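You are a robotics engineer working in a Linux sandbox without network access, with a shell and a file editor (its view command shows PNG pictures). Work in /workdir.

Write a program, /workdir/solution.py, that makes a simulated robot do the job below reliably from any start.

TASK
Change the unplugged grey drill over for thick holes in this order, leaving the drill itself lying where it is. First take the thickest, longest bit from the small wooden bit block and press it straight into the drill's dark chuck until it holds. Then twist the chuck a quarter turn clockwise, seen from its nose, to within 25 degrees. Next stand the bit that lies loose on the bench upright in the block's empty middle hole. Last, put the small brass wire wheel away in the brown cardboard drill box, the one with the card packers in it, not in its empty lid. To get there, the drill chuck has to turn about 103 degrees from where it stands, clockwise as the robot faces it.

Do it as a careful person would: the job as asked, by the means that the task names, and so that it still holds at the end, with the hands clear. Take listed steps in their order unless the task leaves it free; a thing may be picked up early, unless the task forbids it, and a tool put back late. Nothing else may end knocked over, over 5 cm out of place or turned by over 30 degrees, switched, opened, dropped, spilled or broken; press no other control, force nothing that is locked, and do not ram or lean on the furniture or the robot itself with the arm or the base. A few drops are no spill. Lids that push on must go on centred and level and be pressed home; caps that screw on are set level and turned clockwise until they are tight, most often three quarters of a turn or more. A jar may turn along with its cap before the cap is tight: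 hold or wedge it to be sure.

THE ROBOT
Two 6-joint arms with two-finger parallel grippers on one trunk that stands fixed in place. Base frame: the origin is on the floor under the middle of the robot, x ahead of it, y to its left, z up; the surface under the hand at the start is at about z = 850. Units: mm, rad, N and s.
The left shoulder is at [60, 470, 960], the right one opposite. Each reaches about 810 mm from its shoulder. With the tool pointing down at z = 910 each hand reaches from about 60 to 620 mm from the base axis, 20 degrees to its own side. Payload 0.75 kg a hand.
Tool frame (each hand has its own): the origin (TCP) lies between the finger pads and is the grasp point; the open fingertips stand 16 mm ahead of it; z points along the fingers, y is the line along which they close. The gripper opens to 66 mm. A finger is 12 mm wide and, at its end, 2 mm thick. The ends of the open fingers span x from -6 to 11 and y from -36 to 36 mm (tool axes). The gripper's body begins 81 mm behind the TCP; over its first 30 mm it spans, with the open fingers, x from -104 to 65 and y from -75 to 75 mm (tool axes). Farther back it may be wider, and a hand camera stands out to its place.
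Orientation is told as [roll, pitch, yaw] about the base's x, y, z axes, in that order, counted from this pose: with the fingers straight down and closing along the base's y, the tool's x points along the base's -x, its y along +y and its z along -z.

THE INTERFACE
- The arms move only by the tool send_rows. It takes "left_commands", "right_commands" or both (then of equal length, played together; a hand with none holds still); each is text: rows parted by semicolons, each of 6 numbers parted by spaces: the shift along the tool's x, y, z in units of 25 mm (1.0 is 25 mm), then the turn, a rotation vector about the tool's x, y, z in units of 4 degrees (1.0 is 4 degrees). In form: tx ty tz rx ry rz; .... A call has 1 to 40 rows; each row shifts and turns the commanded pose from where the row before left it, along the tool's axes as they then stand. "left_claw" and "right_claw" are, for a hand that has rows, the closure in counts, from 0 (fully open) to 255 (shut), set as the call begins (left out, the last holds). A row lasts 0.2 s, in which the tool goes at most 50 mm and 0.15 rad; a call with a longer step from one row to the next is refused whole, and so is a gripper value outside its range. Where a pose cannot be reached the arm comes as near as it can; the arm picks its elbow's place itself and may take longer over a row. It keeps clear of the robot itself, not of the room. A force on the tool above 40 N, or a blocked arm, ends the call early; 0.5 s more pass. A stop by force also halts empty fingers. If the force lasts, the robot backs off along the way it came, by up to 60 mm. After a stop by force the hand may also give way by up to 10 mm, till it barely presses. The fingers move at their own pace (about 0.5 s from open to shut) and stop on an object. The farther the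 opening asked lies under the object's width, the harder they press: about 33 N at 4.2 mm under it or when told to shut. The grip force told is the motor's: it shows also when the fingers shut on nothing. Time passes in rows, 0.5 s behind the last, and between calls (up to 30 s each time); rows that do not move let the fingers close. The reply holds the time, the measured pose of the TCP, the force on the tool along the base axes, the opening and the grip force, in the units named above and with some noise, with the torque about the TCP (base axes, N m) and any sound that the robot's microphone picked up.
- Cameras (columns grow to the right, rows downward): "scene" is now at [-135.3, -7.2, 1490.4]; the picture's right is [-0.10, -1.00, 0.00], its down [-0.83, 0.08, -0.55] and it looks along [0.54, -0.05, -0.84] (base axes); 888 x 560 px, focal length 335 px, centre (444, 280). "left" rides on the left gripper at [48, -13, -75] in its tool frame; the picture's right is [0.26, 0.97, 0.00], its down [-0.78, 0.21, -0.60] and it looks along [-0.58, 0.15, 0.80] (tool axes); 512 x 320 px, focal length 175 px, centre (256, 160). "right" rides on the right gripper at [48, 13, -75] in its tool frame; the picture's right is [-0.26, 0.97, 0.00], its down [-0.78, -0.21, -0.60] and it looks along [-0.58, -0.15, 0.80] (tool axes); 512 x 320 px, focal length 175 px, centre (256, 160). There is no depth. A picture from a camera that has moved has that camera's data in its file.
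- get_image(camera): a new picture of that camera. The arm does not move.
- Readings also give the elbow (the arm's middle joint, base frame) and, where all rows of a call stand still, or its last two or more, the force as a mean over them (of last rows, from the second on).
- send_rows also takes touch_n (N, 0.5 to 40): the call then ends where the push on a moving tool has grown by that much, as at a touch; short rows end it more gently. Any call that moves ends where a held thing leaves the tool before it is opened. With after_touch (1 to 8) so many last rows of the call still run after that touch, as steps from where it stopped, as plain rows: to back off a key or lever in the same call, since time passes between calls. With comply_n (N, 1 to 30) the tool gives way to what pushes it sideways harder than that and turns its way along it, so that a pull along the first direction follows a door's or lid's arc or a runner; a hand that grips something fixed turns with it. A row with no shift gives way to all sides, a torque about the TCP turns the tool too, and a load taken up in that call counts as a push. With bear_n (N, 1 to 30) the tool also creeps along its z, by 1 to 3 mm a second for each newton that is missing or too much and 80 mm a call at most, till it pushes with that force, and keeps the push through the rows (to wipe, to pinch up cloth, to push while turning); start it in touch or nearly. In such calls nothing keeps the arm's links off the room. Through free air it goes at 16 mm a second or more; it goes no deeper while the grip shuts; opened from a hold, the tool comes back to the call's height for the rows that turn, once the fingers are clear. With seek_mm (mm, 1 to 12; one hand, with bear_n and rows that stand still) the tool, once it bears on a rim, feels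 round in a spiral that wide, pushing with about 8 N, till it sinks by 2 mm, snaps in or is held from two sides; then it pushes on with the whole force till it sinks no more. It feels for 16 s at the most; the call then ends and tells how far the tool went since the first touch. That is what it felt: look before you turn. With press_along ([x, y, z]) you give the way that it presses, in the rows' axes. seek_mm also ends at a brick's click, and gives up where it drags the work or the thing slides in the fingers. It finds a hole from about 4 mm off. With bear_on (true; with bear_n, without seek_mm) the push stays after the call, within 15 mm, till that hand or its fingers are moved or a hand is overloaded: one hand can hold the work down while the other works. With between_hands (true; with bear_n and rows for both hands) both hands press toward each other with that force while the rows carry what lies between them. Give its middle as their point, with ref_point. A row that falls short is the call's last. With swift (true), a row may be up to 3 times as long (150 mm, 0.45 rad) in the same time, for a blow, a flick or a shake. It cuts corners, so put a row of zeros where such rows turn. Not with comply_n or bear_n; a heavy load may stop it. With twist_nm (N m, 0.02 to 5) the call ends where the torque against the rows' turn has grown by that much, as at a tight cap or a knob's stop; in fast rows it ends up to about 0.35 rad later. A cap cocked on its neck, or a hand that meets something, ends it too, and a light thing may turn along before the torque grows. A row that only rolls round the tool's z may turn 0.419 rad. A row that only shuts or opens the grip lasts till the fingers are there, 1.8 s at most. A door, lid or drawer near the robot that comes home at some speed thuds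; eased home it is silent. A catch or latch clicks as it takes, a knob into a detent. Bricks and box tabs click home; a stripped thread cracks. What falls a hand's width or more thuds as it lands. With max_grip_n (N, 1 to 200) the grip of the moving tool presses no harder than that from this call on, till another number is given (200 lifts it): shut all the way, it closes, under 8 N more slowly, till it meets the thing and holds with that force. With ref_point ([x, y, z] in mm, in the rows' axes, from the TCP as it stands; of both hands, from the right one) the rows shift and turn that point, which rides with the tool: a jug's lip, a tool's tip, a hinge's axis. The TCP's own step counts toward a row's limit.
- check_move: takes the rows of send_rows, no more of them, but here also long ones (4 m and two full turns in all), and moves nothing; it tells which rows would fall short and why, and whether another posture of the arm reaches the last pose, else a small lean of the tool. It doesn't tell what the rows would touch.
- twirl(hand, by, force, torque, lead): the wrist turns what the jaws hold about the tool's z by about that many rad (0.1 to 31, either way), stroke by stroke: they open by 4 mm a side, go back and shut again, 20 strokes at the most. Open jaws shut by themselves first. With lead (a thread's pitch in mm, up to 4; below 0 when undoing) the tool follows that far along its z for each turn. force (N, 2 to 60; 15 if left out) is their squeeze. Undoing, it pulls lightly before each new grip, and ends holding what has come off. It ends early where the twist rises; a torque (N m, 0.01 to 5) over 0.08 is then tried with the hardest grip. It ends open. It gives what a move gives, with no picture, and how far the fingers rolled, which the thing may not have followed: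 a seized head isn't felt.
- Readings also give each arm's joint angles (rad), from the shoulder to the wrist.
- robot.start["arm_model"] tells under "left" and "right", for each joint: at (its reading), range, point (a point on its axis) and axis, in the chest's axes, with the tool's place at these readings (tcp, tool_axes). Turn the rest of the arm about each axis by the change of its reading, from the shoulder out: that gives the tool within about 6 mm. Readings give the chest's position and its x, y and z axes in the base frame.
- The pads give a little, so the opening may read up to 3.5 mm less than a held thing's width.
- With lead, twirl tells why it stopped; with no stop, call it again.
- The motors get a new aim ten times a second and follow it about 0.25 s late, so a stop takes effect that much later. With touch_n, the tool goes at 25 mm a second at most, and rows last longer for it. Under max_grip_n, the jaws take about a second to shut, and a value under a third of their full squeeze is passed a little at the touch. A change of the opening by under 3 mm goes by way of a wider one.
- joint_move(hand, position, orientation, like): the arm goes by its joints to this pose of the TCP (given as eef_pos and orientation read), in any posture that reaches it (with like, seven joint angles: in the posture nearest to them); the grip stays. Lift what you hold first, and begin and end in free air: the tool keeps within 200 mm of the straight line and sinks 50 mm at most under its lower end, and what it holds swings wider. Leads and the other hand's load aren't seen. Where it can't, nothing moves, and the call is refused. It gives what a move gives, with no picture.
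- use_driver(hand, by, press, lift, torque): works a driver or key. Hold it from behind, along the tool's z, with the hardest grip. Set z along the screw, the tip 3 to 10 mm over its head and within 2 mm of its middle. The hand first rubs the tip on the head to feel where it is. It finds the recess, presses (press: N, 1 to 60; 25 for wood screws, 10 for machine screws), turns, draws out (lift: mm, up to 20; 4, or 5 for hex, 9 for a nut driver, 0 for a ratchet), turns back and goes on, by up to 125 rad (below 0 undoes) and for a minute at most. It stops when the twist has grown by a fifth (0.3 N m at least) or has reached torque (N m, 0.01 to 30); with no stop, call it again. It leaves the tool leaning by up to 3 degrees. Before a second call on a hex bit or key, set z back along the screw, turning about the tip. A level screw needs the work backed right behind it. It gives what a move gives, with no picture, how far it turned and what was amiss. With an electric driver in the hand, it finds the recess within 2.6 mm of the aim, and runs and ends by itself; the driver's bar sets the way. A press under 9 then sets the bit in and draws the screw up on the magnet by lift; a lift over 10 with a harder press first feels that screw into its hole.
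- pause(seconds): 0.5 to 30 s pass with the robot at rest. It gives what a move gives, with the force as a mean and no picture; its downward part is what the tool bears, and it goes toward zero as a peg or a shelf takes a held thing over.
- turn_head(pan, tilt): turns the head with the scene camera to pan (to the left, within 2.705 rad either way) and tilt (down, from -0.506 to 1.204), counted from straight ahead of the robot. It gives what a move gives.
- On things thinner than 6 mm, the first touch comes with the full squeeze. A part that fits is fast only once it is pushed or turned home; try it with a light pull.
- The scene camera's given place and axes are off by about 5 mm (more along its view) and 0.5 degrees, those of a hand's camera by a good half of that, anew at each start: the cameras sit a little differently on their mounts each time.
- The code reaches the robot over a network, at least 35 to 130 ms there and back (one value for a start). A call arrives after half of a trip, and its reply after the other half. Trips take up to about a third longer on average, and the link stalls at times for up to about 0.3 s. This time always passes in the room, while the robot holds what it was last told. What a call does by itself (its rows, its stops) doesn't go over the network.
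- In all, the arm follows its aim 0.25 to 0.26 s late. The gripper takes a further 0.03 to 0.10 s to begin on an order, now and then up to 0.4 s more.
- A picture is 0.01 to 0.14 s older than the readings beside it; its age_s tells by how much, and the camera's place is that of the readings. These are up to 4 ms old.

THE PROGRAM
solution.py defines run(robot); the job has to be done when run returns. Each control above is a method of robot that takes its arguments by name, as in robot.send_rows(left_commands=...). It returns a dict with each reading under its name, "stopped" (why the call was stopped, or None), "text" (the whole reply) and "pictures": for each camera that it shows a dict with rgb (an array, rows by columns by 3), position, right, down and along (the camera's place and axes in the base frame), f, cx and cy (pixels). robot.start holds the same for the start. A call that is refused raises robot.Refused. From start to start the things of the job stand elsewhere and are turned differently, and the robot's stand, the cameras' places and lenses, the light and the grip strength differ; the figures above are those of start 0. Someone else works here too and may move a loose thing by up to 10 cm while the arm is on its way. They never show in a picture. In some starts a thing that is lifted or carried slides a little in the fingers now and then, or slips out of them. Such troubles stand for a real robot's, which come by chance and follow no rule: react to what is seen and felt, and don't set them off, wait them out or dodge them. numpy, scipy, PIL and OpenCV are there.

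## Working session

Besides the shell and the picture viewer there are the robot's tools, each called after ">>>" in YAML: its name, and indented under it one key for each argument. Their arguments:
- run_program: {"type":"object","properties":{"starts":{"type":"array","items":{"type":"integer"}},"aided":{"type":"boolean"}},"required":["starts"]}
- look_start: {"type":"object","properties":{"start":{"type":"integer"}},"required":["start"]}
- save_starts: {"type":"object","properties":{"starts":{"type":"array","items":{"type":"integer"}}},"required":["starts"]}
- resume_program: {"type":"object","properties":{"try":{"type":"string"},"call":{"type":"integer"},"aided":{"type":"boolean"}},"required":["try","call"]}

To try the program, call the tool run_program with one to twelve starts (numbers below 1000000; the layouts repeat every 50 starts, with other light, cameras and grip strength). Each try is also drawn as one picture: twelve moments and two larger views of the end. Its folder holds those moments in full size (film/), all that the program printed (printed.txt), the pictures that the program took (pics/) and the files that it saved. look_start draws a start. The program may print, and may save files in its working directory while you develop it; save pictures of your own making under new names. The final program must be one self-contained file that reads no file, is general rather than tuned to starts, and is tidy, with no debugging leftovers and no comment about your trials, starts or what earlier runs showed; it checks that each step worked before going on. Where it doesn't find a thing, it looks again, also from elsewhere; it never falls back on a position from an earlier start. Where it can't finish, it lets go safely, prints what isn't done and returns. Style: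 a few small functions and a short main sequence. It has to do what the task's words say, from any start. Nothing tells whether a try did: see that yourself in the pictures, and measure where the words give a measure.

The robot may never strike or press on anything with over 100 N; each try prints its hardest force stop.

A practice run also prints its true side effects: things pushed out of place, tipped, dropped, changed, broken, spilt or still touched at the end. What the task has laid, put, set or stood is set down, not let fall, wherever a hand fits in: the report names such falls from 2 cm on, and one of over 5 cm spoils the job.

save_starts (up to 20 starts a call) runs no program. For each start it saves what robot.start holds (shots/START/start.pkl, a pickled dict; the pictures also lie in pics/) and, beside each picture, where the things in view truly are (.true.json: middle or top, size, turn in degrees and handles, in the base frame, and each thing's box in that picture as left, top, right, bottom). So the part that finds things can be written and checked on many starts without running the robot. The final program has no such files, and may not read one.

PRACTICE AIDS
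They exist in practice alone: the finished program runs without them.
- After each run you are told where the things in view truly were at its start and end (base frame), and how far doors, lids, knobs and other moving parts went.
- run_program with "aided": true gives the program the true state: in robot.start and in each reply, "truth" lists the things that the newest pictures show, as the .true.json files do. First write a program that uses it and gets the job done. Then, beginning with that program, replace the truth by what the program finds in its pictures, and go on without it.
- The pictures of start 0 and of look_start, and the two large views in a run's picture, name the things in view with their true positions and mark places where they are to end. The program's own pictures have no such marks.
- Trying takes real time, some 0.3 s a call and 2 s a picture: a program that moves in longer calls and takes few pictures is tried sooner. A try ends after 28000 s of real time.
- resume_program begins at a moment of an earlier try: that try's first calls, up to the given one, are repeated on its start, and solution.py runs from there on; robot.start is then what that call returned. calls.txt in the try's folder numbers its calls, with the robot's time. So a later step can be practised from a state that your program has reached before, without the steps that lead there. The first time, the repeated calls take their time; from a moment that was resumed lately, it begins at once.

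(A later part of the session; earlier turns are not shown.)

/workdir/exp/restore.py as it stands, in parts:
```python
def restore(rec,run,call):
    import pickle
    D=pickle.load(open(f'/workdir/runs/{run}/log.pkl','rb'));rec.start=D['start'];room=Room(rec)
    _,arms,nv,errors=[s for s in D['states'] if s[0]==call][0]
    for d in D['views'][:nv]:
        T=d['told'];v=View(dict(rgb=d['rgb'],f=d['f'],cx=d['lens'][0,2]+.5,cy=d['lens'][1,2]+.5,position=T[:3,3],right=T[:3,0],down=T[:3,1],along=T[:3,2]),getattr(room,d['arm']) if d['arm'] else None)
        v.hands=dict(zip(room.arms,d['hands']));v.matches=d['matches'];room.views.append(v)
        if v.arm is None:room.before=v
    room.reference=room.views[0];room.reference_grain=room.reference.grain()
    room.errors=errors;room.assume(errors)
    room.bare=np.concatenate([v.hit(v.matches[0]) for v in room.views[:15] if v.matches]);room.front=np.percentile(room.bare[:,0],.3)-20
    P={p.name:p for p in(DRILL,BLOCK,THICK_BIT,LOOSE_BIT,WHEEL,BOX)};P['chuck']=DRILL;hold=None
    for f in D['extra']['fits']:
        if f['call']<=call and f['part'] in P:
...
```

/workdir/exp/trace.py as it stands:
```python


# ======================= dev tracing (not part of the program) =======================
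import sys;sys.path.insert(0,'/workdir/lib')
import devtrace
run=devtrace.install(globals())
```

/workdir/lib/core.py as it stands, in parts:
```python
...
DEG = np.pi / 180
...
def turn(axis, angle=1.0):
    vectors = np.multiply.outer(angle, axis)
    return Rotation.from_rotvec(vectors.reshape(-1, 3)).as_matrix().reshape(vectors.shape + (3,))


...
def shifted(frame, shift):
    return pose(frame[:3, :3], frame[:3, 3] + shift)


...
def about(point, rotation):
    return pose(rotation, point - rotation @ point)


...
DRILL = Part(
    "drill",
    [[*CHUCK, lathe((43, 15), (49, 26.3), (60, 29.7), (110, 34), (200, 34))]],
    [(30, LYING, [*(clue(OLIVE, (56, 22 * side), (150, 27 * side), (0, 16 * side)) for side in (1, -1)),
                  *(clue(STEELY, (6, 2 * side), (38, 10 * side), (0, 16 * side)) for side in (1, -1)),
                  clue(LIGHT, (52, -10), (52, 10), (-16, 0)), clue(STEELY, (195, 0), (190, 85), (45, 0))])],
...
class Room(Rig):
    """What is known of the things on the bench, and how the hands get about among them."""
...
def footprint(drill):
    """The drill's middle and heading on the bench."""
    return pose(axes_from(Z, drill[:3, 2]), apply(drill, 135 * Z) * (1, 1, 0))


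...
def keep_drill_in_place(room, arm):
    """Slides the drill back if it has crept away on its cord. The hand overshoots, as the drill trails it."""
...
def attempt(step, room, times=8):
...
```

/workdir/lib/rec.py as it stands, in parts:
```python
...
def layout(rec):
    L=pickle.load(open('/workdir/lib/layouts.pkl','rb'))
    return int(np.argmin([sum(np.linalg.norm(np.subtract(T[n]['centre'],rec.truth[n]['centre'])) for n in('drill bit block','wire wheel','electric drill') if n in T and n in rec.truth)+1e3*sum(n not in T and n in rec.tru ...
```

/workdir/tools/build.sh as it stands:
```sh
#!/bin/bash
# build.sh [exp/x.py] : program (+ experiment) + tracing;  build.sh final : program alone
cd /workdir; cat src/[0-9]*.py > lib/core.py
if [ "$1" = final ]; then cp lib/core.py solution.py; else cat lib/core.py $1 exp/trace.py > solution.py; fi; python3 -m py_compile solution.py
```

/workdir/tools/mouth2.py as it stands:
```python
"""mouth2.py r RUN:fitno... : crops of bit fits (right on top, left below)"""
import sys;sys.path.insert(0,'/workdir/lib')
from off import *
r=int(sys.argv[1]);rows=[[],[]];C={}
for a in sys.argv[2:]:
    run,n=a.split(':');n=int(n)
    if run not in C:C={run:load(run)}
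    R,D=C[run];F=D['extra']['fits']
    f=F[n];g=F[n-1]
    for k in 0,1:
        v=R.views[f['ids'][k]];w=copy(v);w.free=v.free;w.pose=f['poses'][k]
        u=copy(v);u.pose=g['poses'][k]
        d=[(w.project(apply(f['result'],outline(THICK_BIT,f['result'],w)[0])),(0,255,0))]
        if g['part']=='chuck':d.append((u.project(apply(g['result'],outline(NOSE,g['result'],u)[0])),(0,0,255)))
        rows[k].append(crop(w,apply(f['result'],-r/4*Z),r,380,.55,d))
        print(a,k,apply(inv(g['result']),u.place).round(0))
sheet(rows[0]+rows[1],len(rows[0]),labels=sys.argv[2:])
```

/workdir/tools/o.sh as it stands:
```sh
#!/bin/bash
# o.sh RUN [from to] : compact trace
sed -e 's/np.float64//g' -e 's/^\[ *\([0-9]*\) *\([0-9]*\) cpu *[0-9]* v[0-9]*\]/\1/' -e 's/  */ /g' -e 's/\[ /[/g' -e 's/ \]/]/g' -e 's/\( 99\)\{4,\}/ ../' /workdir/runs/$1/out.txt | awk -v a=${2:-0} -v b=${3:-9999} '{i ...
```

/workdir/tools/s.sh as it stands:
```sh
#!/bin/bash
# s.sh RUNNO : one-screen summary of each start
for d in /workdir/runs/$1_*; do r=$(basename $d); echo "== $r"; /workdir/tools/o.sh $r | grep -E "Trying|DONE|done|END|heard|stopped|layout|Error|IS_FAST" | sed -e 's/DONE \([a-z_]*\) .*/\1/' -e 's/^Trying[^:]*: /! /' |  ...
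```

```bash
cd /workdir; sed -i "s/if d\['arm'\] else None)/if d['arm'] else None,room.arms)/" exp/restore.py; cat exp/restore.py; cat > exp/e17.py <<'EOF'


SLIDE=(7,22)
def main(rec):
    from rec import layout
    k=layout(rec);print("layout",k)
    room=Room(rec)
    if attempt(look_round,room) and attempt(chuck_thick_bit,room,3) and k in SLIDE:
        d=room.places[DRILL];room.home=about(d[:3,3],turn(Z,-13*DEG))@shifted(d,-6*Y)
        keep_drill_in_place(room,room.left)
        print("home",footprint(room.home)[:2,3],"now",footprint(room.places[DRILL])[:2,3])
LIMIT=1500
EOF
tools/build.sh exp/e17.py
```

```text
def restore(rec,run,call):
    import pickle
    D=pickle.load(open(f'/workdir/runs/{run}/log.pkl','rb'));rec.start=D['start'];room=Room(rec)
    _,arms,nv,errors=[s for s in D['states'] if s[0]==call][0]
    for d in D['views'][:nv]:
        T=d['told'];v=View(dict(rgb=d['rgb'],f=d['f'],cx=d['lens'][0,2]+.5,cy=d['lens'][1,2]+.5,position=T[:3,3],right=T[:3,0],down=T[:3,1],along=T[:3,2]),getattr(room,d['arm']) if d['arm'] else None,room.arms)
        v.hands=dict(zip(room.arms,d['hands']));v.matches=d['matches'];room.views.append(v)
        if v.arm is None:room.before=v
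    room.reference=room.views[0];room.reference_grain=room.reference.grain()
    room.errors=errors;room.assume(errors)
    room.bare=np.concatenate([v.hit(v.matches[0]) for v in room.views[:15] if v.matches]);room.front=np.percentile(room.bare[:,0],.3)-20
    P={p.name:p for p in(DRILL,BLOCK,THICK_BIT,LOOSE_BIT,WHEEL,BOX)};P['chuck']=DRILL;hold=None
    for f in D['extra']['fits']:
        if f['call']<=call and f['part'] in P:
            if f['result'][2,3]>500:room.places[P[f['part']]]=f['result']
            else:hold=P[f['part']],f['result']
    room.home=home=[f for f in D["extra"]["fits"] if f["part"]=="drill"][0]["result"]
    A=room.views;room.views=A[:20];now=room.places[DRILL];room.places[DRILL]=home;room.map_clutter();room.map_cord();room.views=A;room.places[DRILL]=now
    before=[s for s in D['states'] if s[0]==call-1][-1][1]
    for a,(q,aim,w),old in zip(room.arms,arms,before):
        a.q,a.width=q,w
        a.aim=old[1] if D['log'][call-1][0]=='send_rows' else aim
        for n,k,r in D['log'][:call][::-1]:
            if n=='joint_move' and k['hand']==a.name:
                a.aim=a.read_joints(pose(Rotation.from_euler('xyz',k['orientation']).as_matrix()@a.FINGERS_DOWN,k['position']));break
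            if n=='send_rows' and a.name+'_commands' in k:
                i=[x is r for _,_,x in D['log']].index(True);a.aim=[s for s in D['states'] if s[0]==i][-1][1][room.arms.index(a)][1];break
        a.command=a.read_chain(a.aim)[2]
    if hold and room.right.width<9:
        room.right.held,room.right.hold=hold;room.places.pop(hold[0],None)
    room.call('pause',seconds=.5)
    return room
def dr(rec):
    T=rec.truth;d=T['electric drill']
    return '%d,%d,%d y%d t%d|%d,%d c%d g%.0f'%(*d['centre'],d['yaw'],d['tilt'],*T['drill chuck nose']['centre'][:2],T['drill chuck']['now'],T['drill trigger']['now'])
```

>>> run_program:
  starts: [72,57,66,116,122,98]
  aided: true

```text
start 72: the program ran to its end; ended at 256 s after 147 calls; force stops 0; side effects: none; picture: runs/039_start72/film.png
truly, at the start (base frame, mm): drill chuck nose middle [355.0, -16.0, 874.0], turned 92.0 degrees; drill chuck middle [374.0, -23.0, 877.0], turned to 12.8 degrees (shut 0.0, open 360.0); medium drill bit middle [316.0, -230.0, 853.0], turned -90.0 degrees; bit block slot top [456.0, -192.0, 857.0], turned -17.0 degrees; wire wheel middle [304.0, 179.0, 874.0], turned -119.0 degrees; cardboard drill box top [619.0, 260.0, 853.0], turned -85.0 degrees; thin drill bit middle [416.0, -180.0, 899.0], turned -17.0 degrees; thick drill bit middle [496.0, -204.0, 911.0], turned -17.0 degrees; drill bit block middle [456.0, -192.0, 865.0], turned -17.0 degrees; electric drill middle [485.0, -29.0, 892.0], turned -21.0 degrees; drill trigger middle [518.0, -28.0, 896.0], slid to -0.0 (shut 0.0, open 7.0); drill plug middle [567.0, -164.0, 872.0], turned -102.0 degrees; grey drill cord middle [547.0, -30.0, 911.0]; wood chip middle [543.0, -445.0, 852.0],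 turned -120.0 degrees; cardboard drill box middle [619.0, 260.0, 887.0], turned -85.0 degrees
truly, at the end (base frame, mm): drill chuck nose middle [366.0, -17.0, 875.0], turned 71.0 degrees; drill chuck middle [383.0, -29.0, 877.0], turned to 14.4 degrees (shut 0.0, open 360.0); medium drill bit middle [316.0, -230.0, 853.0], turned -90.0 degrees; bit block slot top [456.0, -192.0, 857.0], turned -17.0 degrees; wire wheel middle [304.0, 179.0, 874.0], turned -119.0 degrees; cardboard drill box top [619.0, 260.0, 853.0], turned -85.0 degrees; thick drill bit middle [328.0, 10.0, 871.0], turned 56.0 degrees; drill trigger middle [521.0, -70.0, 894.0], slid to -0.0 (shut 0.0, open 7.0); electric drill middle [489.0, -62.0, 890.0], turned -36.0 degrees; grey drill cord middle [548.0, -65.0, 910.0]; thin drill bit middle [416.0, -180.0, 899.0], turned -17.0 degrees; drill bit block middle [456.0, -192.0, 865.0], turned -17.0 degrees; drill plug middle [571.0, -167.0, 871.0], turned -89.0 degrees; cardboard drill box middle [619.0, 260.0, 887.0], turned -85.0 degrees; small card packer middle [713.0, 173.0, 867.0], turned -85.0 degrees; long card packer middle [685.0, 284.0, 871.0], turned -85.0 degrees
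truly, parts that move: drill chuck turns from 0 (shut) to 360 (open) degrees: 12.8 at the start, 12.8 to 15.1 on the way, 14.4 at the end; drill trigger slides from 0 (shut) to 7 (open) mm: -0 at the start, -0 to -0 on the way, -0 at the end; inner bench outlet switch turns from 0 (shut) to 48 (open) degrees: 0 at the start, 0 to 0 on the way, 0 at the end; blue charger black clamp lever turns from 0 (shut) to 28 (open) degrees: -0 at the start, -0 to -0 on the way, -0 at the end; start key slides from 0 (shut) to 2 (open) mm: -0 at the start, -0 to -0 on the way, -0 at the end; multimeter dial turns from 0 (shut) to 180 (open) degrees: 0 at the start, 0 to 0 on the way, 0 at the end

start 57: the program ran to its end; ended at 248 s after 146 calls; force stops 0; side effects: none; picture: runs/039_start57/film.png
truly, at the start (base frame, mm): drill chuck nose middle [355.0, 34.0, 874.0], turned 92.0 degrees; drill chuck middle [374.0, 27.0, 877.0], turned to 12.8 degrees (shut 0.0, open 360.0); medium drill bit middle [316.0, -180.0, 853.0], turned -90.0 degrees; bit block slot top [480.0, -162.0, 857.0], turned 66.0 degrees; wire wheel middle [446.0, 237.0, 874.0], turned 163.0 degrees; cardboard drill box top [619.0, 310.0, 853.0], turned -85.0 degrees; thick drill bit middle [497.0, -124.0, 911.0], turned 66.0 degrees; thin drill bit middle [463.0, -200.0, 899.0], turned 66.0 degrees; electric drill middle [485.0, 21.0, 892.0], turned -21.0 degrees; drill bit block middle [480.0, -162.0, 865.0], turned 66.0 degrees; drill trigger middle [518.0, 22.0, 896.0], slid to -0.0 (shut 0.0, open 7.0); grey drill cord middle [547.0, 20.0, 911.0]; drill plug middle [567.0, -114.0, 872.0], turned -102.0 degrees
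truly, at the end (base frame, mm): drill chuck nose middle [364.0, 16.0, 876.0], turned 87.0 degrees; drill chuck middle [383.0, 8.0, 878.0], turned to 10.9 degrees (shut 0.0, open 360.0); medium drill bit middle [316.0, -180.0, 853.0], turned -90.0 degrees; bit block slot top [480.0, -163.0, 857.0], turned 66.0 degrees; wire wheel middle [446.0, 237.0, 874.0], turned 163.0 degrees; thick drill bit middle [320.0, 34.0, 873.0], turned 67.0 degrees; drill trigger middle [527.0, 0.0, 894.0], slid to -0.0 (shut 0.0, open 7.0); grey drill cord middle [551.0, 8.0, 910.0]; electric drill middle [494.0, 0.0, 890.0], turned -23.0 degrees; drill plug middle [597.0, -106.0, 871.0], turned -87.0 degrees; drill bit block middle [480.0, -163.0, 865.0], turned 66.0 degrees; cardboard drill box middle [619.0, 310.0, 887.0], turned -85.0 degrees; thin drill bit middle [462.0, -201.0, 899.0], turned 66.0 degrees; small card packer middle [713.0, 223.0, 867.0], turned -85.0 degrees; long card packer middle [685.0, 333.0, 871.0], turned -85.0 degrees; multimeter dial middle [784.0, 114.0, 889.0], turned to 0.0 degrees (shut 0.0, open 180.0)
truly, parts that move: drill chuck turns from 0 (shut) to 360 (open) degrees: 12.8 at the start, 10.5 to 12.8 on the way, 10.9 at the end; drill trigger slides from 0 (shut) to 7 (open) mm: -0 at the start, -0 to 2.3 on the way, -0 at the end; inner bench outlet switch turns from 0 (shut) to 48 (open) degrees: 0 at the start, 0 to 0 on the way, 0 at the end; blue charger black clamp lever turns from 0 (shut) to 28 (open) degrees: -0 at the start, -0 to -0 on the way, -0 at the end; multimeter dial turns from 0 (shut) to 180 (open) degrees: 0 at the start, 0 to 0 on the way, 0 at the end

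start 66: the program ran to its end; ended at 337 s after 224 calls; force stops 0; side effects: none; picture: runs/039_start66/film.png
truly, at the start (base frame, mm): drill chuck nose middle [352.0, 26.0, 875.0], turned 95.0 degrees; drill chuck middle [371.0, 20.0, 877.0], turned to 12.9 degrees (shut 0.0, open 360.0); medium drill bit middle [316.0, -180.0, 853.0], turned -90.0 degrees; bit block slot top [462.0, -95.0, 857.0], turned -178.0 degrees; wire wheel middle [256.0, 264.0, 874.0], turned 15.0 degrees; cardboard drill box top [619.0, 310.0, 853.0], turned -85.0 degrees; thick drill bit middle [420.0, -97.0, 911.0], turned -179.0 degrees; drill bit block middle [462.0, -95.0, 865.0], turned -178.0 degrees; thin drill bit middle [503.0, -94.0, 899.0], turned -154.0 degrees; electric drill middle [482.0, 22.0, 892.0], turned -17.0 degrees; drill trigger middle [515.0, 25.0, 896.0], slid to -0.0 (shut 0.0, open 7.0); grey drill cord middle [545.0, 25.0, 911.0]; drill plug middle [584.0, -109.0, 872.0], turned -96.0 degrees; cardboard drill box middle [619.0, 310.0, 887.0], turned -85.0 degrees
truly, at the end (base frame, mm): drill chuck nose middle [364.0, 25.0, 882.0], turned 72.0 degrees; drill chuck middle [384.0, 18.0, 883.0], turned to 21.0 degrees (shut 0.0, open 360.0); medium drill bit middle [316.0, -180.0, 853.0], turned -90.0 degrees; bit block slot top [460.0, -99.0, 857.0], turned 177.0 degrees; wire wheel middle [256.0, 264.0, 874.0], turned 15.0 degrees; cardboard drill box top [619.0, 310.0, 853.0], turned -85.0 degrees; thick drill bit middle [319.0, 41.0, 882.0], turned -109.0 degrees; electric drill middle [495.0, 15.0, 889.0], turned -20.0 degrees; drill bit block middle [460.0, -99.0, 865.0], turned 177.0 degrees; thin drill bit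 middle [502.0, -101.0, 899.0], turned -157.0 degrees; grey drill cord middle [552.0, 20.0, 907.0]; cardboard box lid middle [598.0, 565.0, 926.0], turned -85.0 degrees; timber batten middle [300.0, 820.0, 870.0], turned -88.0 degrees; cardboard drill box middle [619.0, 310.0, 887.0], turned -85.0 degrees; small card packer middle [713.0, 223.0, 867.0], turned -85.0 degrees
truly, parts that move: drill chuck turns from 0 (shut) to 360 (open) degrees: 12.9 at the start, 12.8 to 22.4 on the way, 21 at the end; drill trigger slides from 0 (shut) to 7 (open) mm: -0 at the start, -0 to 2 on the way, -0 at the end; inner bench outlet switch turns from 0 (shut) to 48 (open) degrees: 0 at the start, 0 to 0 on the way, 0 at the end; blue charger black clamp lever turns from 0 (shut) to 28 (open) degrees: -0 at the start, -0 to -0 on the way, -0 at the end; multimeter dial turns from 0 (shut) to 180 (open) degrees: 0 at the start, 0 to 0 on the way, 0 at the end

start 116: the program ran to its end; ended at 205 s after 137 calls; force stops 0; side effects: none; picture: runs/039_start116/film.png
truly, at the start (base frame, mm): drill chuck nose middle [352.0, 26.0, 875.0], turned 95.0 degrees; drill chuck middle [371.0, 20.0, 877.0], turned to 12.9 degrees (shut 0.0, open 360.0); medium drill bit middle [316.0, -180.0, 853.0], turned -90.0 degrees; bit block slot top [462.0, -95.0, 857.0], turned -178.0 degrees; wire wheel middle [256.0, 264.0, 874.0], turned 15.0 degrees; cardboard drill box top [619.0, 310.0, 853.0], turned -85.0 degrees; thick drill bit middle [420.0, -97.0, 911.0], turned -179.0 degrees; drill bit block middle [462.0, -95.0, 865.0], turned -178.0 degrees; thin drill bit middle [503.0, -94.0, 899.0], turned -154.0 degrees; electric drill middle [482.0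, 22.0, 892.0], turned -17.0 degrees; drill trigger middle [515.0, 25.0, 896.0], slid to -0.0 (shut 0.0, open 7.0); grey drill cord middle [545.0, 25.0, 911.0]; drill plug middle [584.0, -109.0, 872.0], turned -96.0 degrees
truly, at the end (base frame, mm): drill chuck nose middle [356.0, 28.0, 875.0], turned 97.0 degrees; drill chuck middle [375.0, 22.0, 877.0], turned to 12.6 degrees (shut 0.0, open 360.0); medium drill bit middle [316.0, -180.0, 853.0], turned -90.0 degrees; bit block slot top [460.0, -96.0, 857.0], turned -178.0 degrees; wire wheel middle [256.0, 264.0, 874.0], turned 15.0 degrees; cardboard drill box top [619.0, 310.0, 853.0], turned -85.0 degrees; thick drill bit middle [310.0, 41.0, 870.0], turned -103.0 degrees; electric drill middle [486.0, 27.0, 892.0], turned -16.0 degrees; drill bit block middle [460.0, -96.0, 865.0], turned -178.0 degrees; drill trigger middle [519.0, 30.0, 896.0], slid to -0.0 (shut 0.0, open 7.0); thin drill bit middle [502.0, -94.0, 899.0], turned -154.0 degrees; grey drill cord middle [548.0, 30.0, 910.0]; drill plug middle [586.0, -107.0, 872.0], turned -95.0 degrees; cardboard box lid middle [598.0, 565.0, 926.0], turned -85.0 degrees; timber batten middle [300.0, 820.0, 870.0], turned -88.0 degrees; cardboard drill box middle [619.0, 310.0, 887.0], turned -85.0 degrees
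truly, parts that move: drill chuck turns from 0 (shut) to 360 (open) degrees: 12.9 at the start, 12.6 to 13.1 on the way, 12.6 at the end; drill trigger slides from 0 (shut) to 7 (open) mm: -0 at the start, -0 to 0.5 on the way, -0 at the end; inner bench outlet switch turns from 0 (shut) to 48 (open) degrees: 0 at the start, 0 to 0 on the way, 0 at the end; blue charger black clamp lever turns from 0 (shut) to 28 (open) degrees: -0 at the start, -0 to -0 on the way, -0 at the end; blue charger red clamp lever turns from 0 (shut) to 28 (open) degrees: -0 at the start, -0 to -0 on the way, -0 at the end; multimeter dial turns from 0 (shut) to 180 (open) degrees: 0 at the start, 0 to 0 on the way, 0 at the end

start 122: the program ran to its end; ended at 276 s after 176 calls; force stops 0; side effects: none; picture: runs/039_start122/film.png
truly, at the start (base frame, mm): drill chuck nose middle [355.0, -16.0, 874.0], turned 92.0 degrees; drill chuck middle [374.0, -23.0, 877.0], turned to 12.8 degrees (shut 0.0, open 360.0); medium drill bit middle [316.0, -230.0, 853.0], turned -90.0 degrees; bit block slot top [456.0, -192.0, 857.0], turned -17.0 degrees; wire wheel middle [304.0, 179.0, 874.0], turned -119.0 degrees; cardboard drill box top [619.0, 260.0, 853.0], turned -85.0 degrees; thin drill bit middle [416.0, -180.0, 899.0], turned -17.0 degrees; thick drill bit middle [496.0, -204.0, 911.0], turned -17.0 degrees; drill bit block middle [456.0, -192.0, 865.0], turned -17.0 degrees; electric drill middle [485.0, -29.0, 892.0], turned -21.0 degrees; drill trigger middle [518.0, -28.0, 896.0], slid to -0.0 (shut 0.0, open 7.0); grey drill cord middle [547.0, -30.0, 911.0]; drill plug middle [567.0, -164.0, 872.0], turned -102.0 degrees; wood chip middle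 [543.0, -445.0, 852.0], turned -120.0 degrees; cardboard drill box middle [619.0, 260.0, 887.0], turned -85.0 degrees
truly, at the end (base frame, mm): drill chuck nose middle [370.0, -29.0, 875.0], turned 73.0 degrees; drill chuck middle [387.0, -40.0, 877.0], turned to 13.0 degrees (shut 0.0, open 360.0); medium drill bit middle [316.0, -230.0, 853.0], turned -90.0 degrees; bit block slot top [455.0, -192.0, 857.0], turned -17.0 degrees; wire wheel middle [304.0, 179.0, 874.0], turned -119.0 degrees; cardboard drill box top [619.0, 260.0, 853.0], turned -85.0 degrees; thick drill bit middle [331.0, -2.0, 870.0], turned 59.0 degrees; electric drill middle [494.0, -71.0, 889.0], turned -34.0 degrees; drill trigger middle [527.0, -78.0, 893.0], slid to 0.5 (shut 0.0, open 7.0); grey drill cord middle [553.0, -70.0, 910.0]; thin drill bit middle [415.0, -180.0, 899.0], turned -17.0 degrees; drill bit block middle [455.0, -192.0, 865.0], turned -17.0 degrees; drill plug middle [568.0, -167.0, 871.0], turned -97.0 degrees; cardboard drill box middle [619.0, 260.0, 887.0], turned -85.0 degrees; small card packer middle [713.0, 173.0, 867.0], turned -85.0 degrees; long card packer middle [685.0, 284.0, 871.0], turned -85.0 degrees
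truly, parts that move: drill chuck turns from 0 (shut) to 360 (open) degrees: 12.8 at the start, 12.7 to 13 on the way, 13 at the end; drill trigger slides from 0 (shut) to 7 (open) mm: -0 at the start, -0 to 1 on the way, 0.5 at the end; inner bench outlet switch turns from 0 (shut) to 48 (open) degrees: 0 at the start, 0 to 0 on the way, 0 at the end; blue charger black clamp lever turns from 0 (shut) to 28 (open) degrees: -0 at the start, -0 to -0 on the way, -0 at the end; start key slides from 0 (shut) to 2 (open) mm: -0 at the start, -0 to -0 on the way, -0 at the end

start 98: the program ran to its end; ended at 195 s after 123 calls; force stops 0; side effects: none; picture: runs/039_start98/film.png
truly, at the start (base frame, mm): drill chuck nose middle [417.0, -20.0, 883.0], turned 90.0 degrees; drill chuck middle [437.0, -20.0, 883.0], turned to 1.2 degrees (shut 0.0, open 360.0); medium drill bit middle [366.0, -230.0, 853.0], turned -90.0 degrees; bit block slot top [477.0, -156.0, 857.0], turned -105.0 degrees; wire wheel middle [299.0, 96.0, 874.0], turned 144.0 degrees; cardboard drill box top [669.0, 260.0, 853.0], turned -85.0 degrees; thick drill bit middle [466.0, -197.0, 911.0], turned -105.0 degrees; thin drill bit middle [488.0, -115.0, 899.0], turned -105.0 degrees; drill bit block middle [477.0, -156.0, 865.0], turned -105.0 degrees; electric drill middle [544.0, 14.0, 877.0], turned 0.0 degrees; drill trigger middle [575.0, 26.0, 874.0], slid to -0.0 (shut 0.0, open 7.0); grey drill cord middle [590.0, -215.0, 897.0]; drill plug middle [634.0, -150.0, 871.0], turned -90.0 degrees
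truly, at the end (base frame, mm): drill chuck nose middle [417.0, -21.0, 884.0], turned 90.0 degrees; drill chuck middle [438.0, -21.0, 884.0], turned to 0.0 degrees (shut 0.0, open 360.0); medium drill bit middle [366.0, -230.0, 853.0], turned -90.0 degrees; bit block slot top [477.0, -156.0, 857.0], turned -105.0 degrees; wire wheel middle [299.0, 96.0, 874.0], turned 144.0 degrees; cardboard drill box top [669.0, 260.0, 853.0], turned -85.0 degrees; thick drill bit middle [370.0, -21.0, 884.0], turned 90.0 degrees; thin drill bit middle [488.0, -116.0, 899.0], turned -105.0 degrees; drill bit block middle [477.0, -156.0, 865.0], turned -105.0 degrees; electric drill middle [544.0, 14.0, 877.0], turned 0.0 degrees; drill trigger middle [575.0, 26.0, 874.0], slid to -0.0 (shut 0.0, open 7.0); grey drill cord middle [590.0, -215.0, 897.0]; drill plug middle [634.0, -150.0, 871.0], turned -90.0 degrees; timber batten middle [350.0, 770.0, 870.0], turned -88.0 degrees; cardboard box lid middle [648.0, 515.0, 926.0], turned -85.0 degrees; cardboard drill box middle [669.0, 260.0, 887.0], turned -85.0 degrees
truly, parts that move: drill chuck turns from 0 (shut) to 360 (open) degrees: 1.2 at the start, 0 to 1.2 on the way, 0 at the end; drill trigger slides from 0 (shut) to 7 (open) mm: -0 at the start, -0 to -0 on the way, -0 at the end; inner bench outlet switch turns from 0 (shut) to 48 (open) degrees: 0 at the start, 0 to 0 on the way, 0 at the end; blue charger black clamp lever turns from 0 (shut) to 28 (open) degrees: -0 at the start, -0 to -0 on the way, -0 at the end; start key slides from 0 (shut) to 2 (open) mm: -0 at the start, -0 to -0 on the way, -0 at the end
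```

```bash
cd /workdir; cat > tools/ep.sh <<'EOF'
#!/bin/bash
for r in /workdir/runs/$1_*; do r=$(basename $r); echo -n "== $r $(grep -m1 layout /workdir/runs/$r/out.txt): "; /workdir/tools/o.sh $r | grep -E "SIGHT|snap|press right|Trying to press|IS_FAST" | awk '/press right/{n++;next} /SIGHT/{s=$0; sub(/.*SIGHT /,"",s); sub(/\].*/,"]",s); printf "%s%s ", (n>=3?"*":(n==0?"o":"")), s; n=0; next} {printf "%s ", ($0~/snap/?"SNAP":($0~/IS_FAST/?$3:"RETRY"))}' | cut -c1-900; echo; done
EOF
chmod +x tools/ep.sh; tools/ep.sh 039; tools/s.sh 039; for r in 57 72 122; do tools/o.sh 039_start$r | grep -E "slide_drill|home|grip left|let go"; done; tools/o.sh 039_start66 76 230 | grep -v "^[0-9]* fit" | cut -c1-125
```

```text
== 039_start116 layout 16: o[-0.1 1.7 -22.8] *[-0.3 0.7 -0.1] o[-1.4 1.6 -6.7] *[-0.3 0.6 2.6] [0.3 0.3 3.] [-0.3 0.5 3.7] [-1.1 0.2 6.7] SNAP [-0.5 -0.1 12.] 

== 039_start122 layout 22: o[-1.9 3.3 -21.5] *[0.9 -1.6 -1.2] o[-2.8 -1.7 -10.2] *[0.6 0.4 -1.2] o[1.2 0.6 -9.5] *[0.5 -0.1 3.2] [0.6 0.1 4.] [0.6 0.5 6.6] [1. 0.1 10.6] [1.4 0.8 12.1] SNAP [-0.1 -0.9 12.4] 

== 039_start57 layout 7: o[2. 1.8 -20.8] *[-0.6 0.5 2.8] [-0.7 0.2 4.4] [-0.4 0.2 7.3] [-0.2 0.3 11.9] SNAP [0.3 0. 11.7] 

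== 039_start66 layout 16: o[0.6 1.3 -13.2] *[-2.8 0.8 -1.] o[-5.6 2.1 -8.8] *[-0.5 1.1 2.1] o[0.1 7.7 -9.9] *[0.1 9.3 -0.7] False RETRY o[-1.7 2.1 -21.9] *[-0.4 -0.4 -1.1] o[-3.1 1.2 -8.9] *[-0.6 -0.3 4.1] [-0.2 0.9 6.] [-0.3 0.9 10.2] [1. -0.3 11.2] SNAP [-0.2 1.1 12.9] 

== 039_start72 layout 22: o[0.9 2.6 -18.7] *[-1.3 0.9 2.9] [-1.2 0.6 5.] [-0.6 0.1 6.6] [0.1 0.1 10.5] SNAP [1.2 -0.3 12.6] 

== 039_start98 layout 48: o[-2.5 2.1 -20.8] *[-0.2 -0.4 4.] [-0.6 0.5 5.7] [-0.6 0.3 8.2] [0.3 0.3 9.1] [0.5 0.1 11.7] SNAP [-0.2 0.2 12.] 

== 039_start116
layout 16; [call 125 heard: snap];136 chuck_thick_bit;137 END real 310 s rss 487;

== 039_start122
layout 22; [call 138 heard: snap];149 chuck_thick_bit;176 END real 411 s rss 480;

== 039_start57
layout 7; [call 109 heard: snap];120 chuck_thick_bit;146 END real 370 s rss 485;

== 039_start66
layout 16;132 IS_FAST False [-3.28 11.07 -16.34];! the thick bit does not find the chuck's mouth; [call 211 heard: snap];222 chuck_thick_bit;223 END real 508 s rss 510;

== 039_start72
layout 22; [call 108 heard: snap];119 chuck_thick_bit;147 END real 376 s rss 489;

== 039_start98
layout 48; [call 111 heard: snap];122 chuck_thick_bit;123 END real 286 s rss 465;

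114 let go right drill [375 29 877] 10.8 electric [487 25 891] -21.0 8 twisted 0.0
122 choose slide_drill left clear [3 3 19 18 17 14 38 42] q [-1.16 1.01 0.89 0.82 1.26 -1.] [30 30 -1]
130 grip left 61.4
134 let go left drill [383 8 878] 10.9 electric [494 0 890] -23.0 8 twisted 0.0
home [458.69 -40.03] now [480.45 -31.6]
113 let go right drill [376 -21 877] 14.2 electric [487 -23 892] -20.0 9 twisted 0.0
121 choose slide_drill left clear [3 3 16 19 17 17 38 45] q [-1.16 1.05 0.77 0.7 1.11 -0.99] [15 30 -1]
130 grip left 61.5
134 let go left drill [383 -29 877] 14.4 electric [489 -62 890] -36.0 8 twisted 0.0
home [459.71 -87.95] now [467.51 -89.37]
143 let go right drill [379 -30 877] 12.8 electric [489 -38 891] -22.0 9 twisted 0.0
151 choose slide_drill left clear [3 2 17 17 29 30 17 90] q [-1.21 1.04 0.88 0.98 1.01 -1.13] [20 42 -1]
160 grip left 61.0
164 let go left drill [387 -40 877] 13.0 electric [494 -71 889] -34.0 7 twisted 0.0
home [457.02 -100.51] now [470.55 -97.8]
76 choose insert_thick_bit right clear [9 12 24 35 29 23 92 80 2] q [1.42 0.96 1.07 -1.03 1.11 -0.92] 0.35
85 SIGHT [0.6 1.3 -13.2] drill [352 26 875] 95.0 96 electric [482 22 891] -17.0 9 trig -0.0
88 settle right 2 [0. 0.1 0.] drill [463 -94 865] -179.0 0
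89 press right [1. -0. 0.] at [347.1 31.4 873.8] gap [1. -3.1 -0.1] F [0.1, 12.8, 1.4] thick [296 46 877] -112.0 83
90 press right [1. -0. 0.] at [348.3 28.2 873.6] gap [0.2 0. 1.5] F [2.6, 15.2, -6.0] thick [297 43 877] -112.0 83
91 press right [1. -0. 0.] at [348.1 27.6 873.7] gap [0.5 -0.5 2.4] F [2.8, 22.0, -6.3] thick [297 43 877] -112.0 83
92 press right [1. -0. 0.] at [348.1 28.4 874.4] gap [1.5 0.5 1.7] F [-2.0, -2.8, -7.6] thick [297 43 878] -112.0 83
93 press right [1. -0. 0.] at [348.2 28.8 875.4] gap [1.7 -1. -0.1] F [-1.2, 11.1, -6.1] thick [297 44 878] -113.0 83
95 SIGHT [-2.8 0.8 -1.] drill [354 27 875] 97.0 95 electric [485 28 891] -15.0 9 trig 0.4
98 SIGHT [-5.6 2.1 -8.8] drill [354 27 875] 96.0 95 electric [485 27 891] -15.0 9 trig -0.0
103 settle right 4 [0. -0.2 -0.2] drill [463 -94 865] -179.0 0
104 press right [1. -0. 0.] at [347.3 30. 872.5] gap [3.3 -0.7 2.4] F [-1.1, 22.1, -4.1] thick [296 43 877] -108.0 86
105 press right [1. -0. 0.] at [347.5 30. 872.6] gap [3.5 -0.8 3.6] F [-2.1, 2.1, -10.0] thick [296 43 877] -108.0 86
106 press right [1. -0. 0.] at [348.8 29.4 873.8] gap [2.3 -1.2 3.4] F [1.9, 21.2, -8.0] thick [298 42 878] -108.0 85
107 press right [1. -0. 0.] at [351.1 29.2 877.] gap [1. 0.7 0.2] F [-1.8, -0.1, -7.8] thick [300 42 881] -110.0 83
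108 press right [1. -0. 0.] at [352.5 29.3 876.8] gap [-0. -0.5 -0.4] F [-3.1, -16.0, 4.2] thick [301 42 880] -108.0 82
110 SIGHT [-0.5 1.1 2.1] drill [357 30 875] 96.0 95 electric [486 47 891] -8.0 9 trig 0.8
113 SIGHT [0.1 7.7 -9.9] drill [363 37 875] 99.0 95 electric [491 61 891] -5.0 9 trig -0.0
117 settle right 3 [-0.2 0.2 0.4] drill [463 -94 865] -179.0 0
118 press right [1. -0. 0.] at [357.8 40.8 874.3] gap [1.3 -1. 0.8] F [-4.9, -7.5, 0.0] thick [304 43 879] -98.0 84
119 press right [1. -0. 0.] at [357.9 40.2 874.4] gap [1.6 -0.4 2.] F [-1.4, 7.2, -8.9] thick [304 43 879] -99.0 83
120 press right [1. -0. 0.] at [357.9 39. 874.7] gap [1.9 -0.2 2.8] F [1.2, 15.3, -5.9] thick [304 42 879] -100.0 82
121 press right [1. -0. 0.] at [357.7 40.2 876.] gap [2.8 0.5 1.5] F [-4.7, -8.3, -5.0] thick [304 43 880] -101.0 81
122 press right [1. -0. 0.] at [357.8 41. 876.4] gap [3.2 -1.4 0.2] F [-5.4, -4.8, 2.3] thick [304 44 881] -102.0 81
124 SIGHT [0.1 9.3 -0.7] drill [365 49 873] 99.0 97 electric [493 79 884] -2.0 11 trig 0.5
132 IS_FAST False [-3.28 11.07 -16.34]
Trying to press the thick bit into the chuck: the thick bit does not find the chuck's mouth
141 choose slide_drill left clear [3 3 19 19 43 34 33 99] q [-1.04 0.78 1.26 0.71 0.83 1.86] [0 30 1]
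149 settle left 2 [-0.2 0.7 0.2] 
151 grip left 61.5
155 let go left drill [380 22 878] 17.6 electric [491 27 888] -16.0 6 twisted 0.0
162 choose insert_thick_bit right clear [13 15 29 34 39 17 99 78 0] q [1.44 1.05 0.91 -1.03 1.29 -1.12] 0.17
171 SIGHT [-1.7 2.1 -21.9] drill [360 27 877] 84.0 94 electric [491 27 888] -16.0 6 trig -0.0
180 settle right 8 [-0.2 -0.1 -0.1] drill [463 -94 865] -179.0 0
181 press right [1. -0. 0.] at [354.1 31.5 876.2] gap [2.5 -2. -0.2] F [-4.6, -17.3, -1.6] thick [302 45 882] -109.0 83
182 press right [1. -0. 0.] at [354. 30.2 876.4] gap [3. -0.9 1.] F [-1.9, 2.9, -7.2] thick [302 44 882] -109.0 83
183 press right [1. -0. 0.] at [354. 30.1 876.4] gap [3.2 -1.9 2.] F [0.0, 28.4, -4.8] thick [302 44 882] -109.0 83
184 press right [1. -0. 0.] at [354.4 30.7 877.4] gap [3.8 -0.6 1.] F [-5.8, -10.6, -4.7] thick [303 44 883] -110.0 82
185 press right [1. -0. 0.] at [354.4 30.7 877.7] gap [4.1 -1.8 -0.2] F [-3.6, 6.5, 1.3] thick [303 45 883] -110.0 82
187 SIGHT [-0.4 -0.4 -1.1] drill [360 27 877] 84.0 94 electric [491 26 888] -16.0 6 trig -0.0
190 SIGHT [-3.1 1.2 -8.9] drill [360 27 877] 83.0 94 electric [491 26 888] -16.0 6 trig -0.0
194 settle right 3 [-0. -0.1 -0.4] drill [463 -94 865] -179.0 0
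195 press right [1. -0. 0.] at [354.3 30.2 876.5] gap [2.9 -0.9 -0.2] F [-3.6, -6.9, 2.0] thick [303 44 882] -109.0 84
196 press right [1. -0. 0.] at [354.4 30.5 876.6] gap [3.2 -1.3 1.] F [-4.5, -13.3, -4.8] thick [303 45 882] -110.0 84
197 press right [1. -0. 0.] at [355.4 29. 876.3] gap [2.3 -0.8 2.3] F [2.1, 25.5, -5.0] thick [304 43 882] -110.0 84
198 press right [1. -0. 0.] at [358.7 29.2 878.6] gap [0.1 0.7 0.1] F [-0.9, -8.1, -4.3] thick [307 43 884] -109.0 85
199 press right [1. -0. 0.] at [360.5 28.3 878.5] gap [-1.5 0.5 -0.8] F [-0.7, 5.1, 5.7] thick [309 43 884] -106.0 89
201 SIGHT [-0.6 -0.3 4.1] drill [363 27 883] 70.0 90 electric [493 13 892] -21.0 13 trig -0.0
202 press right [1. -0. 0.] at [362.4 26.5 879.9] gap [-0.2 0.9 3.] F [-3.6, -24.8, 1.1] thick [311 42 881] -107.0 86
204 SIGHT [-0.2 0.9 6.] drill [363 27 879] 78.0 92 electric [494 22 889] -18.0 8 trig 0.0
205 press right [1. -0. 0.] at [367.1 26.7 879.5] gap [-2.5 0.8 -0.2] F [0.3, -4.7, 5.4] thick [315 41 880] -106.0 90
207 SIGHT [-0.3 0.9 10.2] drill [363 27 880] 78.0 92 electric [494 23 888] -17.0 6 trig 1.1
208 press right [1. -0. 0.] at [369.4 26.3 880.6] gap [-0.2 0.4 -0.4] F [-3.2, -6.7, 5.6] thick [317 41 880] -107.0 93
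210 SIGHT [1. -0.3 11.2] drill [363 25 882] 70.0 91 electric [494 9 889] -22.0 9 trig -0.0
 [refused joint_move: it found no way there; nothing moved]
 [call 211 heard: snap]
211 press right [1. -1. 0.] at [370.9 21.6 883.9] gap [-0.5 1.6 -1.] F [-4.5, -19.2, -0.2] thick [320 40 882] -109.0 91
213 SIGHT [-0.2 1.1 12.9] drill [364 25 882] 72.0 91 electric [495 15 889] -20.0 9 trig 0.1
214 travel left clear [9 15 29 ..]
216 let go right drill [384 18 883] 21.0 electric [495 15 889] -20.0 8 twisted 0.0
222 DONE chuck_thick_bit thick [319 41 882] -109.0 91 drill [384 18 883] 21.0 medium [316 -180 853] -90.0 90 drill [460 -99 8
223 END real 508 s rss 510
```

```bash
cd /workdir; tools/o.sh 039_start66 66 99 | grep "fit" | cut -c1-125; python3 tools/mouth2.py 45 039_start66:17 039_start66:20 039_start122:17 039_start122:20 >/dev/null;  tools/o.sh 039_start122 76 125 | grep -E "fit|SIGHT" | cut -c1-100
```

```text
75 fit#12 drill [345.7 29.6 875.8] d [0.5 -0.2 1.1] c 0.58 [0.71 0.42] err [0.4 1.5 1.4]
83 fit#13 thick bit [49.5 -0.3 43.5] d [-0.2 -0.3 6.2] c 0.44 [0.39 0.49] err [0.4 0.1 0.2]
83 fit#14 thick bit [49.5 -0.4 43.5] d [0. -0.1 -0.] c 0.43 [0.39 0.45] err [0.3 0.1 0.2]
85 fit#15 drill [345.6 29.1 874.7] d [-1.1 0.5 -0.] c 0.45 [0.5 0.43] err [0.3 1.1 0.4]
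85 fit#16 chuck [345.8 29. 874.3] d [-0.5 -0. 0.1] c 0.40 [0.49 0.32] err [0.5 1. -0.1]
85 fit#17 thick bit [49.5 -0.1 43.4] d [0.1 0.3 -0.] c 0.44 [0.41 0.45] err [0.4 0.4 -0.3]
95 fit#18 drill [348.4 29.4 874.6] d [0.1 -1.1 2.4] c 0.48 [0.44 0.48] err [1.2 0.7 0.3]
95 fit#19 chuck [348.8 29.3 874.7] d [0.1 -0. 0.4] c 0.35 [0.41 0.26] err [1.6 0.6 0.4]
95 fit#20 thick bit [47.4 1.2 45.9] d [-3.2 1.3 -0.] c 0.36 [0.36 0.35] err [0.6 0.2 -0.1]
98 fit#21 drill [348. 29.6 874.9] d [0.2 -0. -0.9] c 0.49 [0.48 0.47] err [0.7 0.8 0.5]
98 fit#22 chuck [348.2 29.6 875.4] d [0.5 -0. 0.3] c 0.37 [0.45 0.29] err [0.9 0.8 1.1]
98 fit#23 thick bit [47.3 1.3 45.5] d [0.2 0.1 -0.4] c 0.42 [0.49 0.31] err [0.6 0.9 -1.1]
83 fit#13 thick bit [44.6 1. 38.9] d [0.2 1. -0.5] c 0.58 [0.58 0.53] err [-5.9 1.6 1.5]
83 fit#14 thick bit [44.6 0.9 38.9] d [0.1 -0.1 -0.] c 0.57 [0.57 0.52] err [-6. 1.6 1.6]
85 fit#15 drill [343. -10.2 874.7] d [0.2 -0.9 -0.2] c 0.48 [0.56 0.46] err [-5.5 3.3 1.4]
85 fit#16 chuck [343.1 -10.2 874.5] d [-0.2 -0. 0.1] c 0.46 [0.59 0.37] err [-5.4 3.3 1.2]
85 fit#17 thick bit [44.5 0.9 39.] d [-0.2 0.1 0.] c 0.60 [0.58 0.57] err [-6. 1.6 0.9]
85 SIGHT [-1.9 3.3 -21.5] drill [355 -16 874] 92.0 96 electric [485 -29 892] -21.0 9 trig -0.0
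96 fit#18 drill [346.1 -13.1 874.5] d [-0.4 1.6 3.7] c 0.42 [0.42 0.41] err [-6.3 2.7 0.1]
96 fit#19 chuck [346.3 -13.5 874.6] d [0.1 0.3 0.4] c 0.32 [0.37 0.26] err [-6. 2.4 0.2]
96 fit#20 thick bit [44.7 1. 38.7] d [0.3 0. 0.] c 0.41 [0.5 0.29] err [-5.5 2.1 0.4]
96 SIGHT [0.9 -1.6 -1.2] drill [359 -18 875] 97.0 96 electric [489 -22 892] -18.0 10 trig -0.0
99 fit#21 drill [345.8 -13.4 874.9] d [0.4 0.1 -0.5] c 0.47 [0.51 0.45] err [-6.5 2.5 0.6]
99 fit#22 chuck [346.2 -13.8 874.9] d [-0. 0.2 0.5] c 0.41 [0.46 0.35] err [-6.1 2.2 0.6]
99 fit#23 thick bit [44.5 0.9 39.] d [-0.3 -0. 0.] c 0.48 [0.56 0.36] err [-6. 1.2 0.9]
99 SIGHT [-2.8 -1.7 -10.2] drill [359 -18 875] 97.0 96 electric [489 -23 892] -18.0 10 trig -0.0
109 fit#24 drill [346.4 -12.2 874.4] d [-0.4 -1.5 -0.4] c 0.45 [0.48 0.42] err [-6. 2.8 0.2]
109 fit#25 chuck [347.1 -12.5 874.3] d [-0.2 0.1 0.7] c 0.37 [0.42 0.3] err [-5.3 2.5 0.1]
109 fit#26 thick bit [44.1 0.8 39.5] d [-0.7 -0.1 0.] c 0.36 [0.47 0.24] err [-5.9 1.4 1.1]
109 SIGHT [0.6 0.4 -1.2] drill [359 -17 875] 94.0 96 electric [490 -23 892] -18.0 9 trig -0.0
112 fit#27 drill [346.7 -12.1 874.6] d [0.4 -0.3 -0.5] c 0.44 [0.49 0.42] err [-5.7 2.9 0.4]
112 fit#28 chuck [346.8 -12.3 874.5] d [-0.1 0.2 0.3] c 0.36 [0.42 0.29] err [-5.5 2.7 0.3]
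112 fit#29 thick bit [44.1 0.8 39.2] d [0.2 0. -0.2] c 0.45 [0.54 0.33] err [-6.3 1.6 0.5]
112 SIGHT [1.2 0.6 -9.5] drill [359 -17 875] 94.0 96 electric [490 -23 892] -18.0 9 trig -0.0
125 fit#30 drill [346.4 -13. 873.9] d [-0.6 0.8 -0.3] c 0.43 [0.44 0.41] err [-5.9 2. -0.3]
125 fit#31 chuck [346.9 -13. 873.6] d [-0.4 -0.2 0.4] c 0.33 [0.38 0.28] err [-5.4 2.1 -0.6]
125 fit#32 thick bit [43.3 1.1 40.1] d [-1.2 0.2 0.] c 0.34 [0.49 0.15] err [-6.5 2.1 -0.9]
125 SIGHT [0.5 -0.1 3.2] drill [359 -17 875] 94.0 96 electric [490 -23 892] -18.0 9 trig -0.0
```

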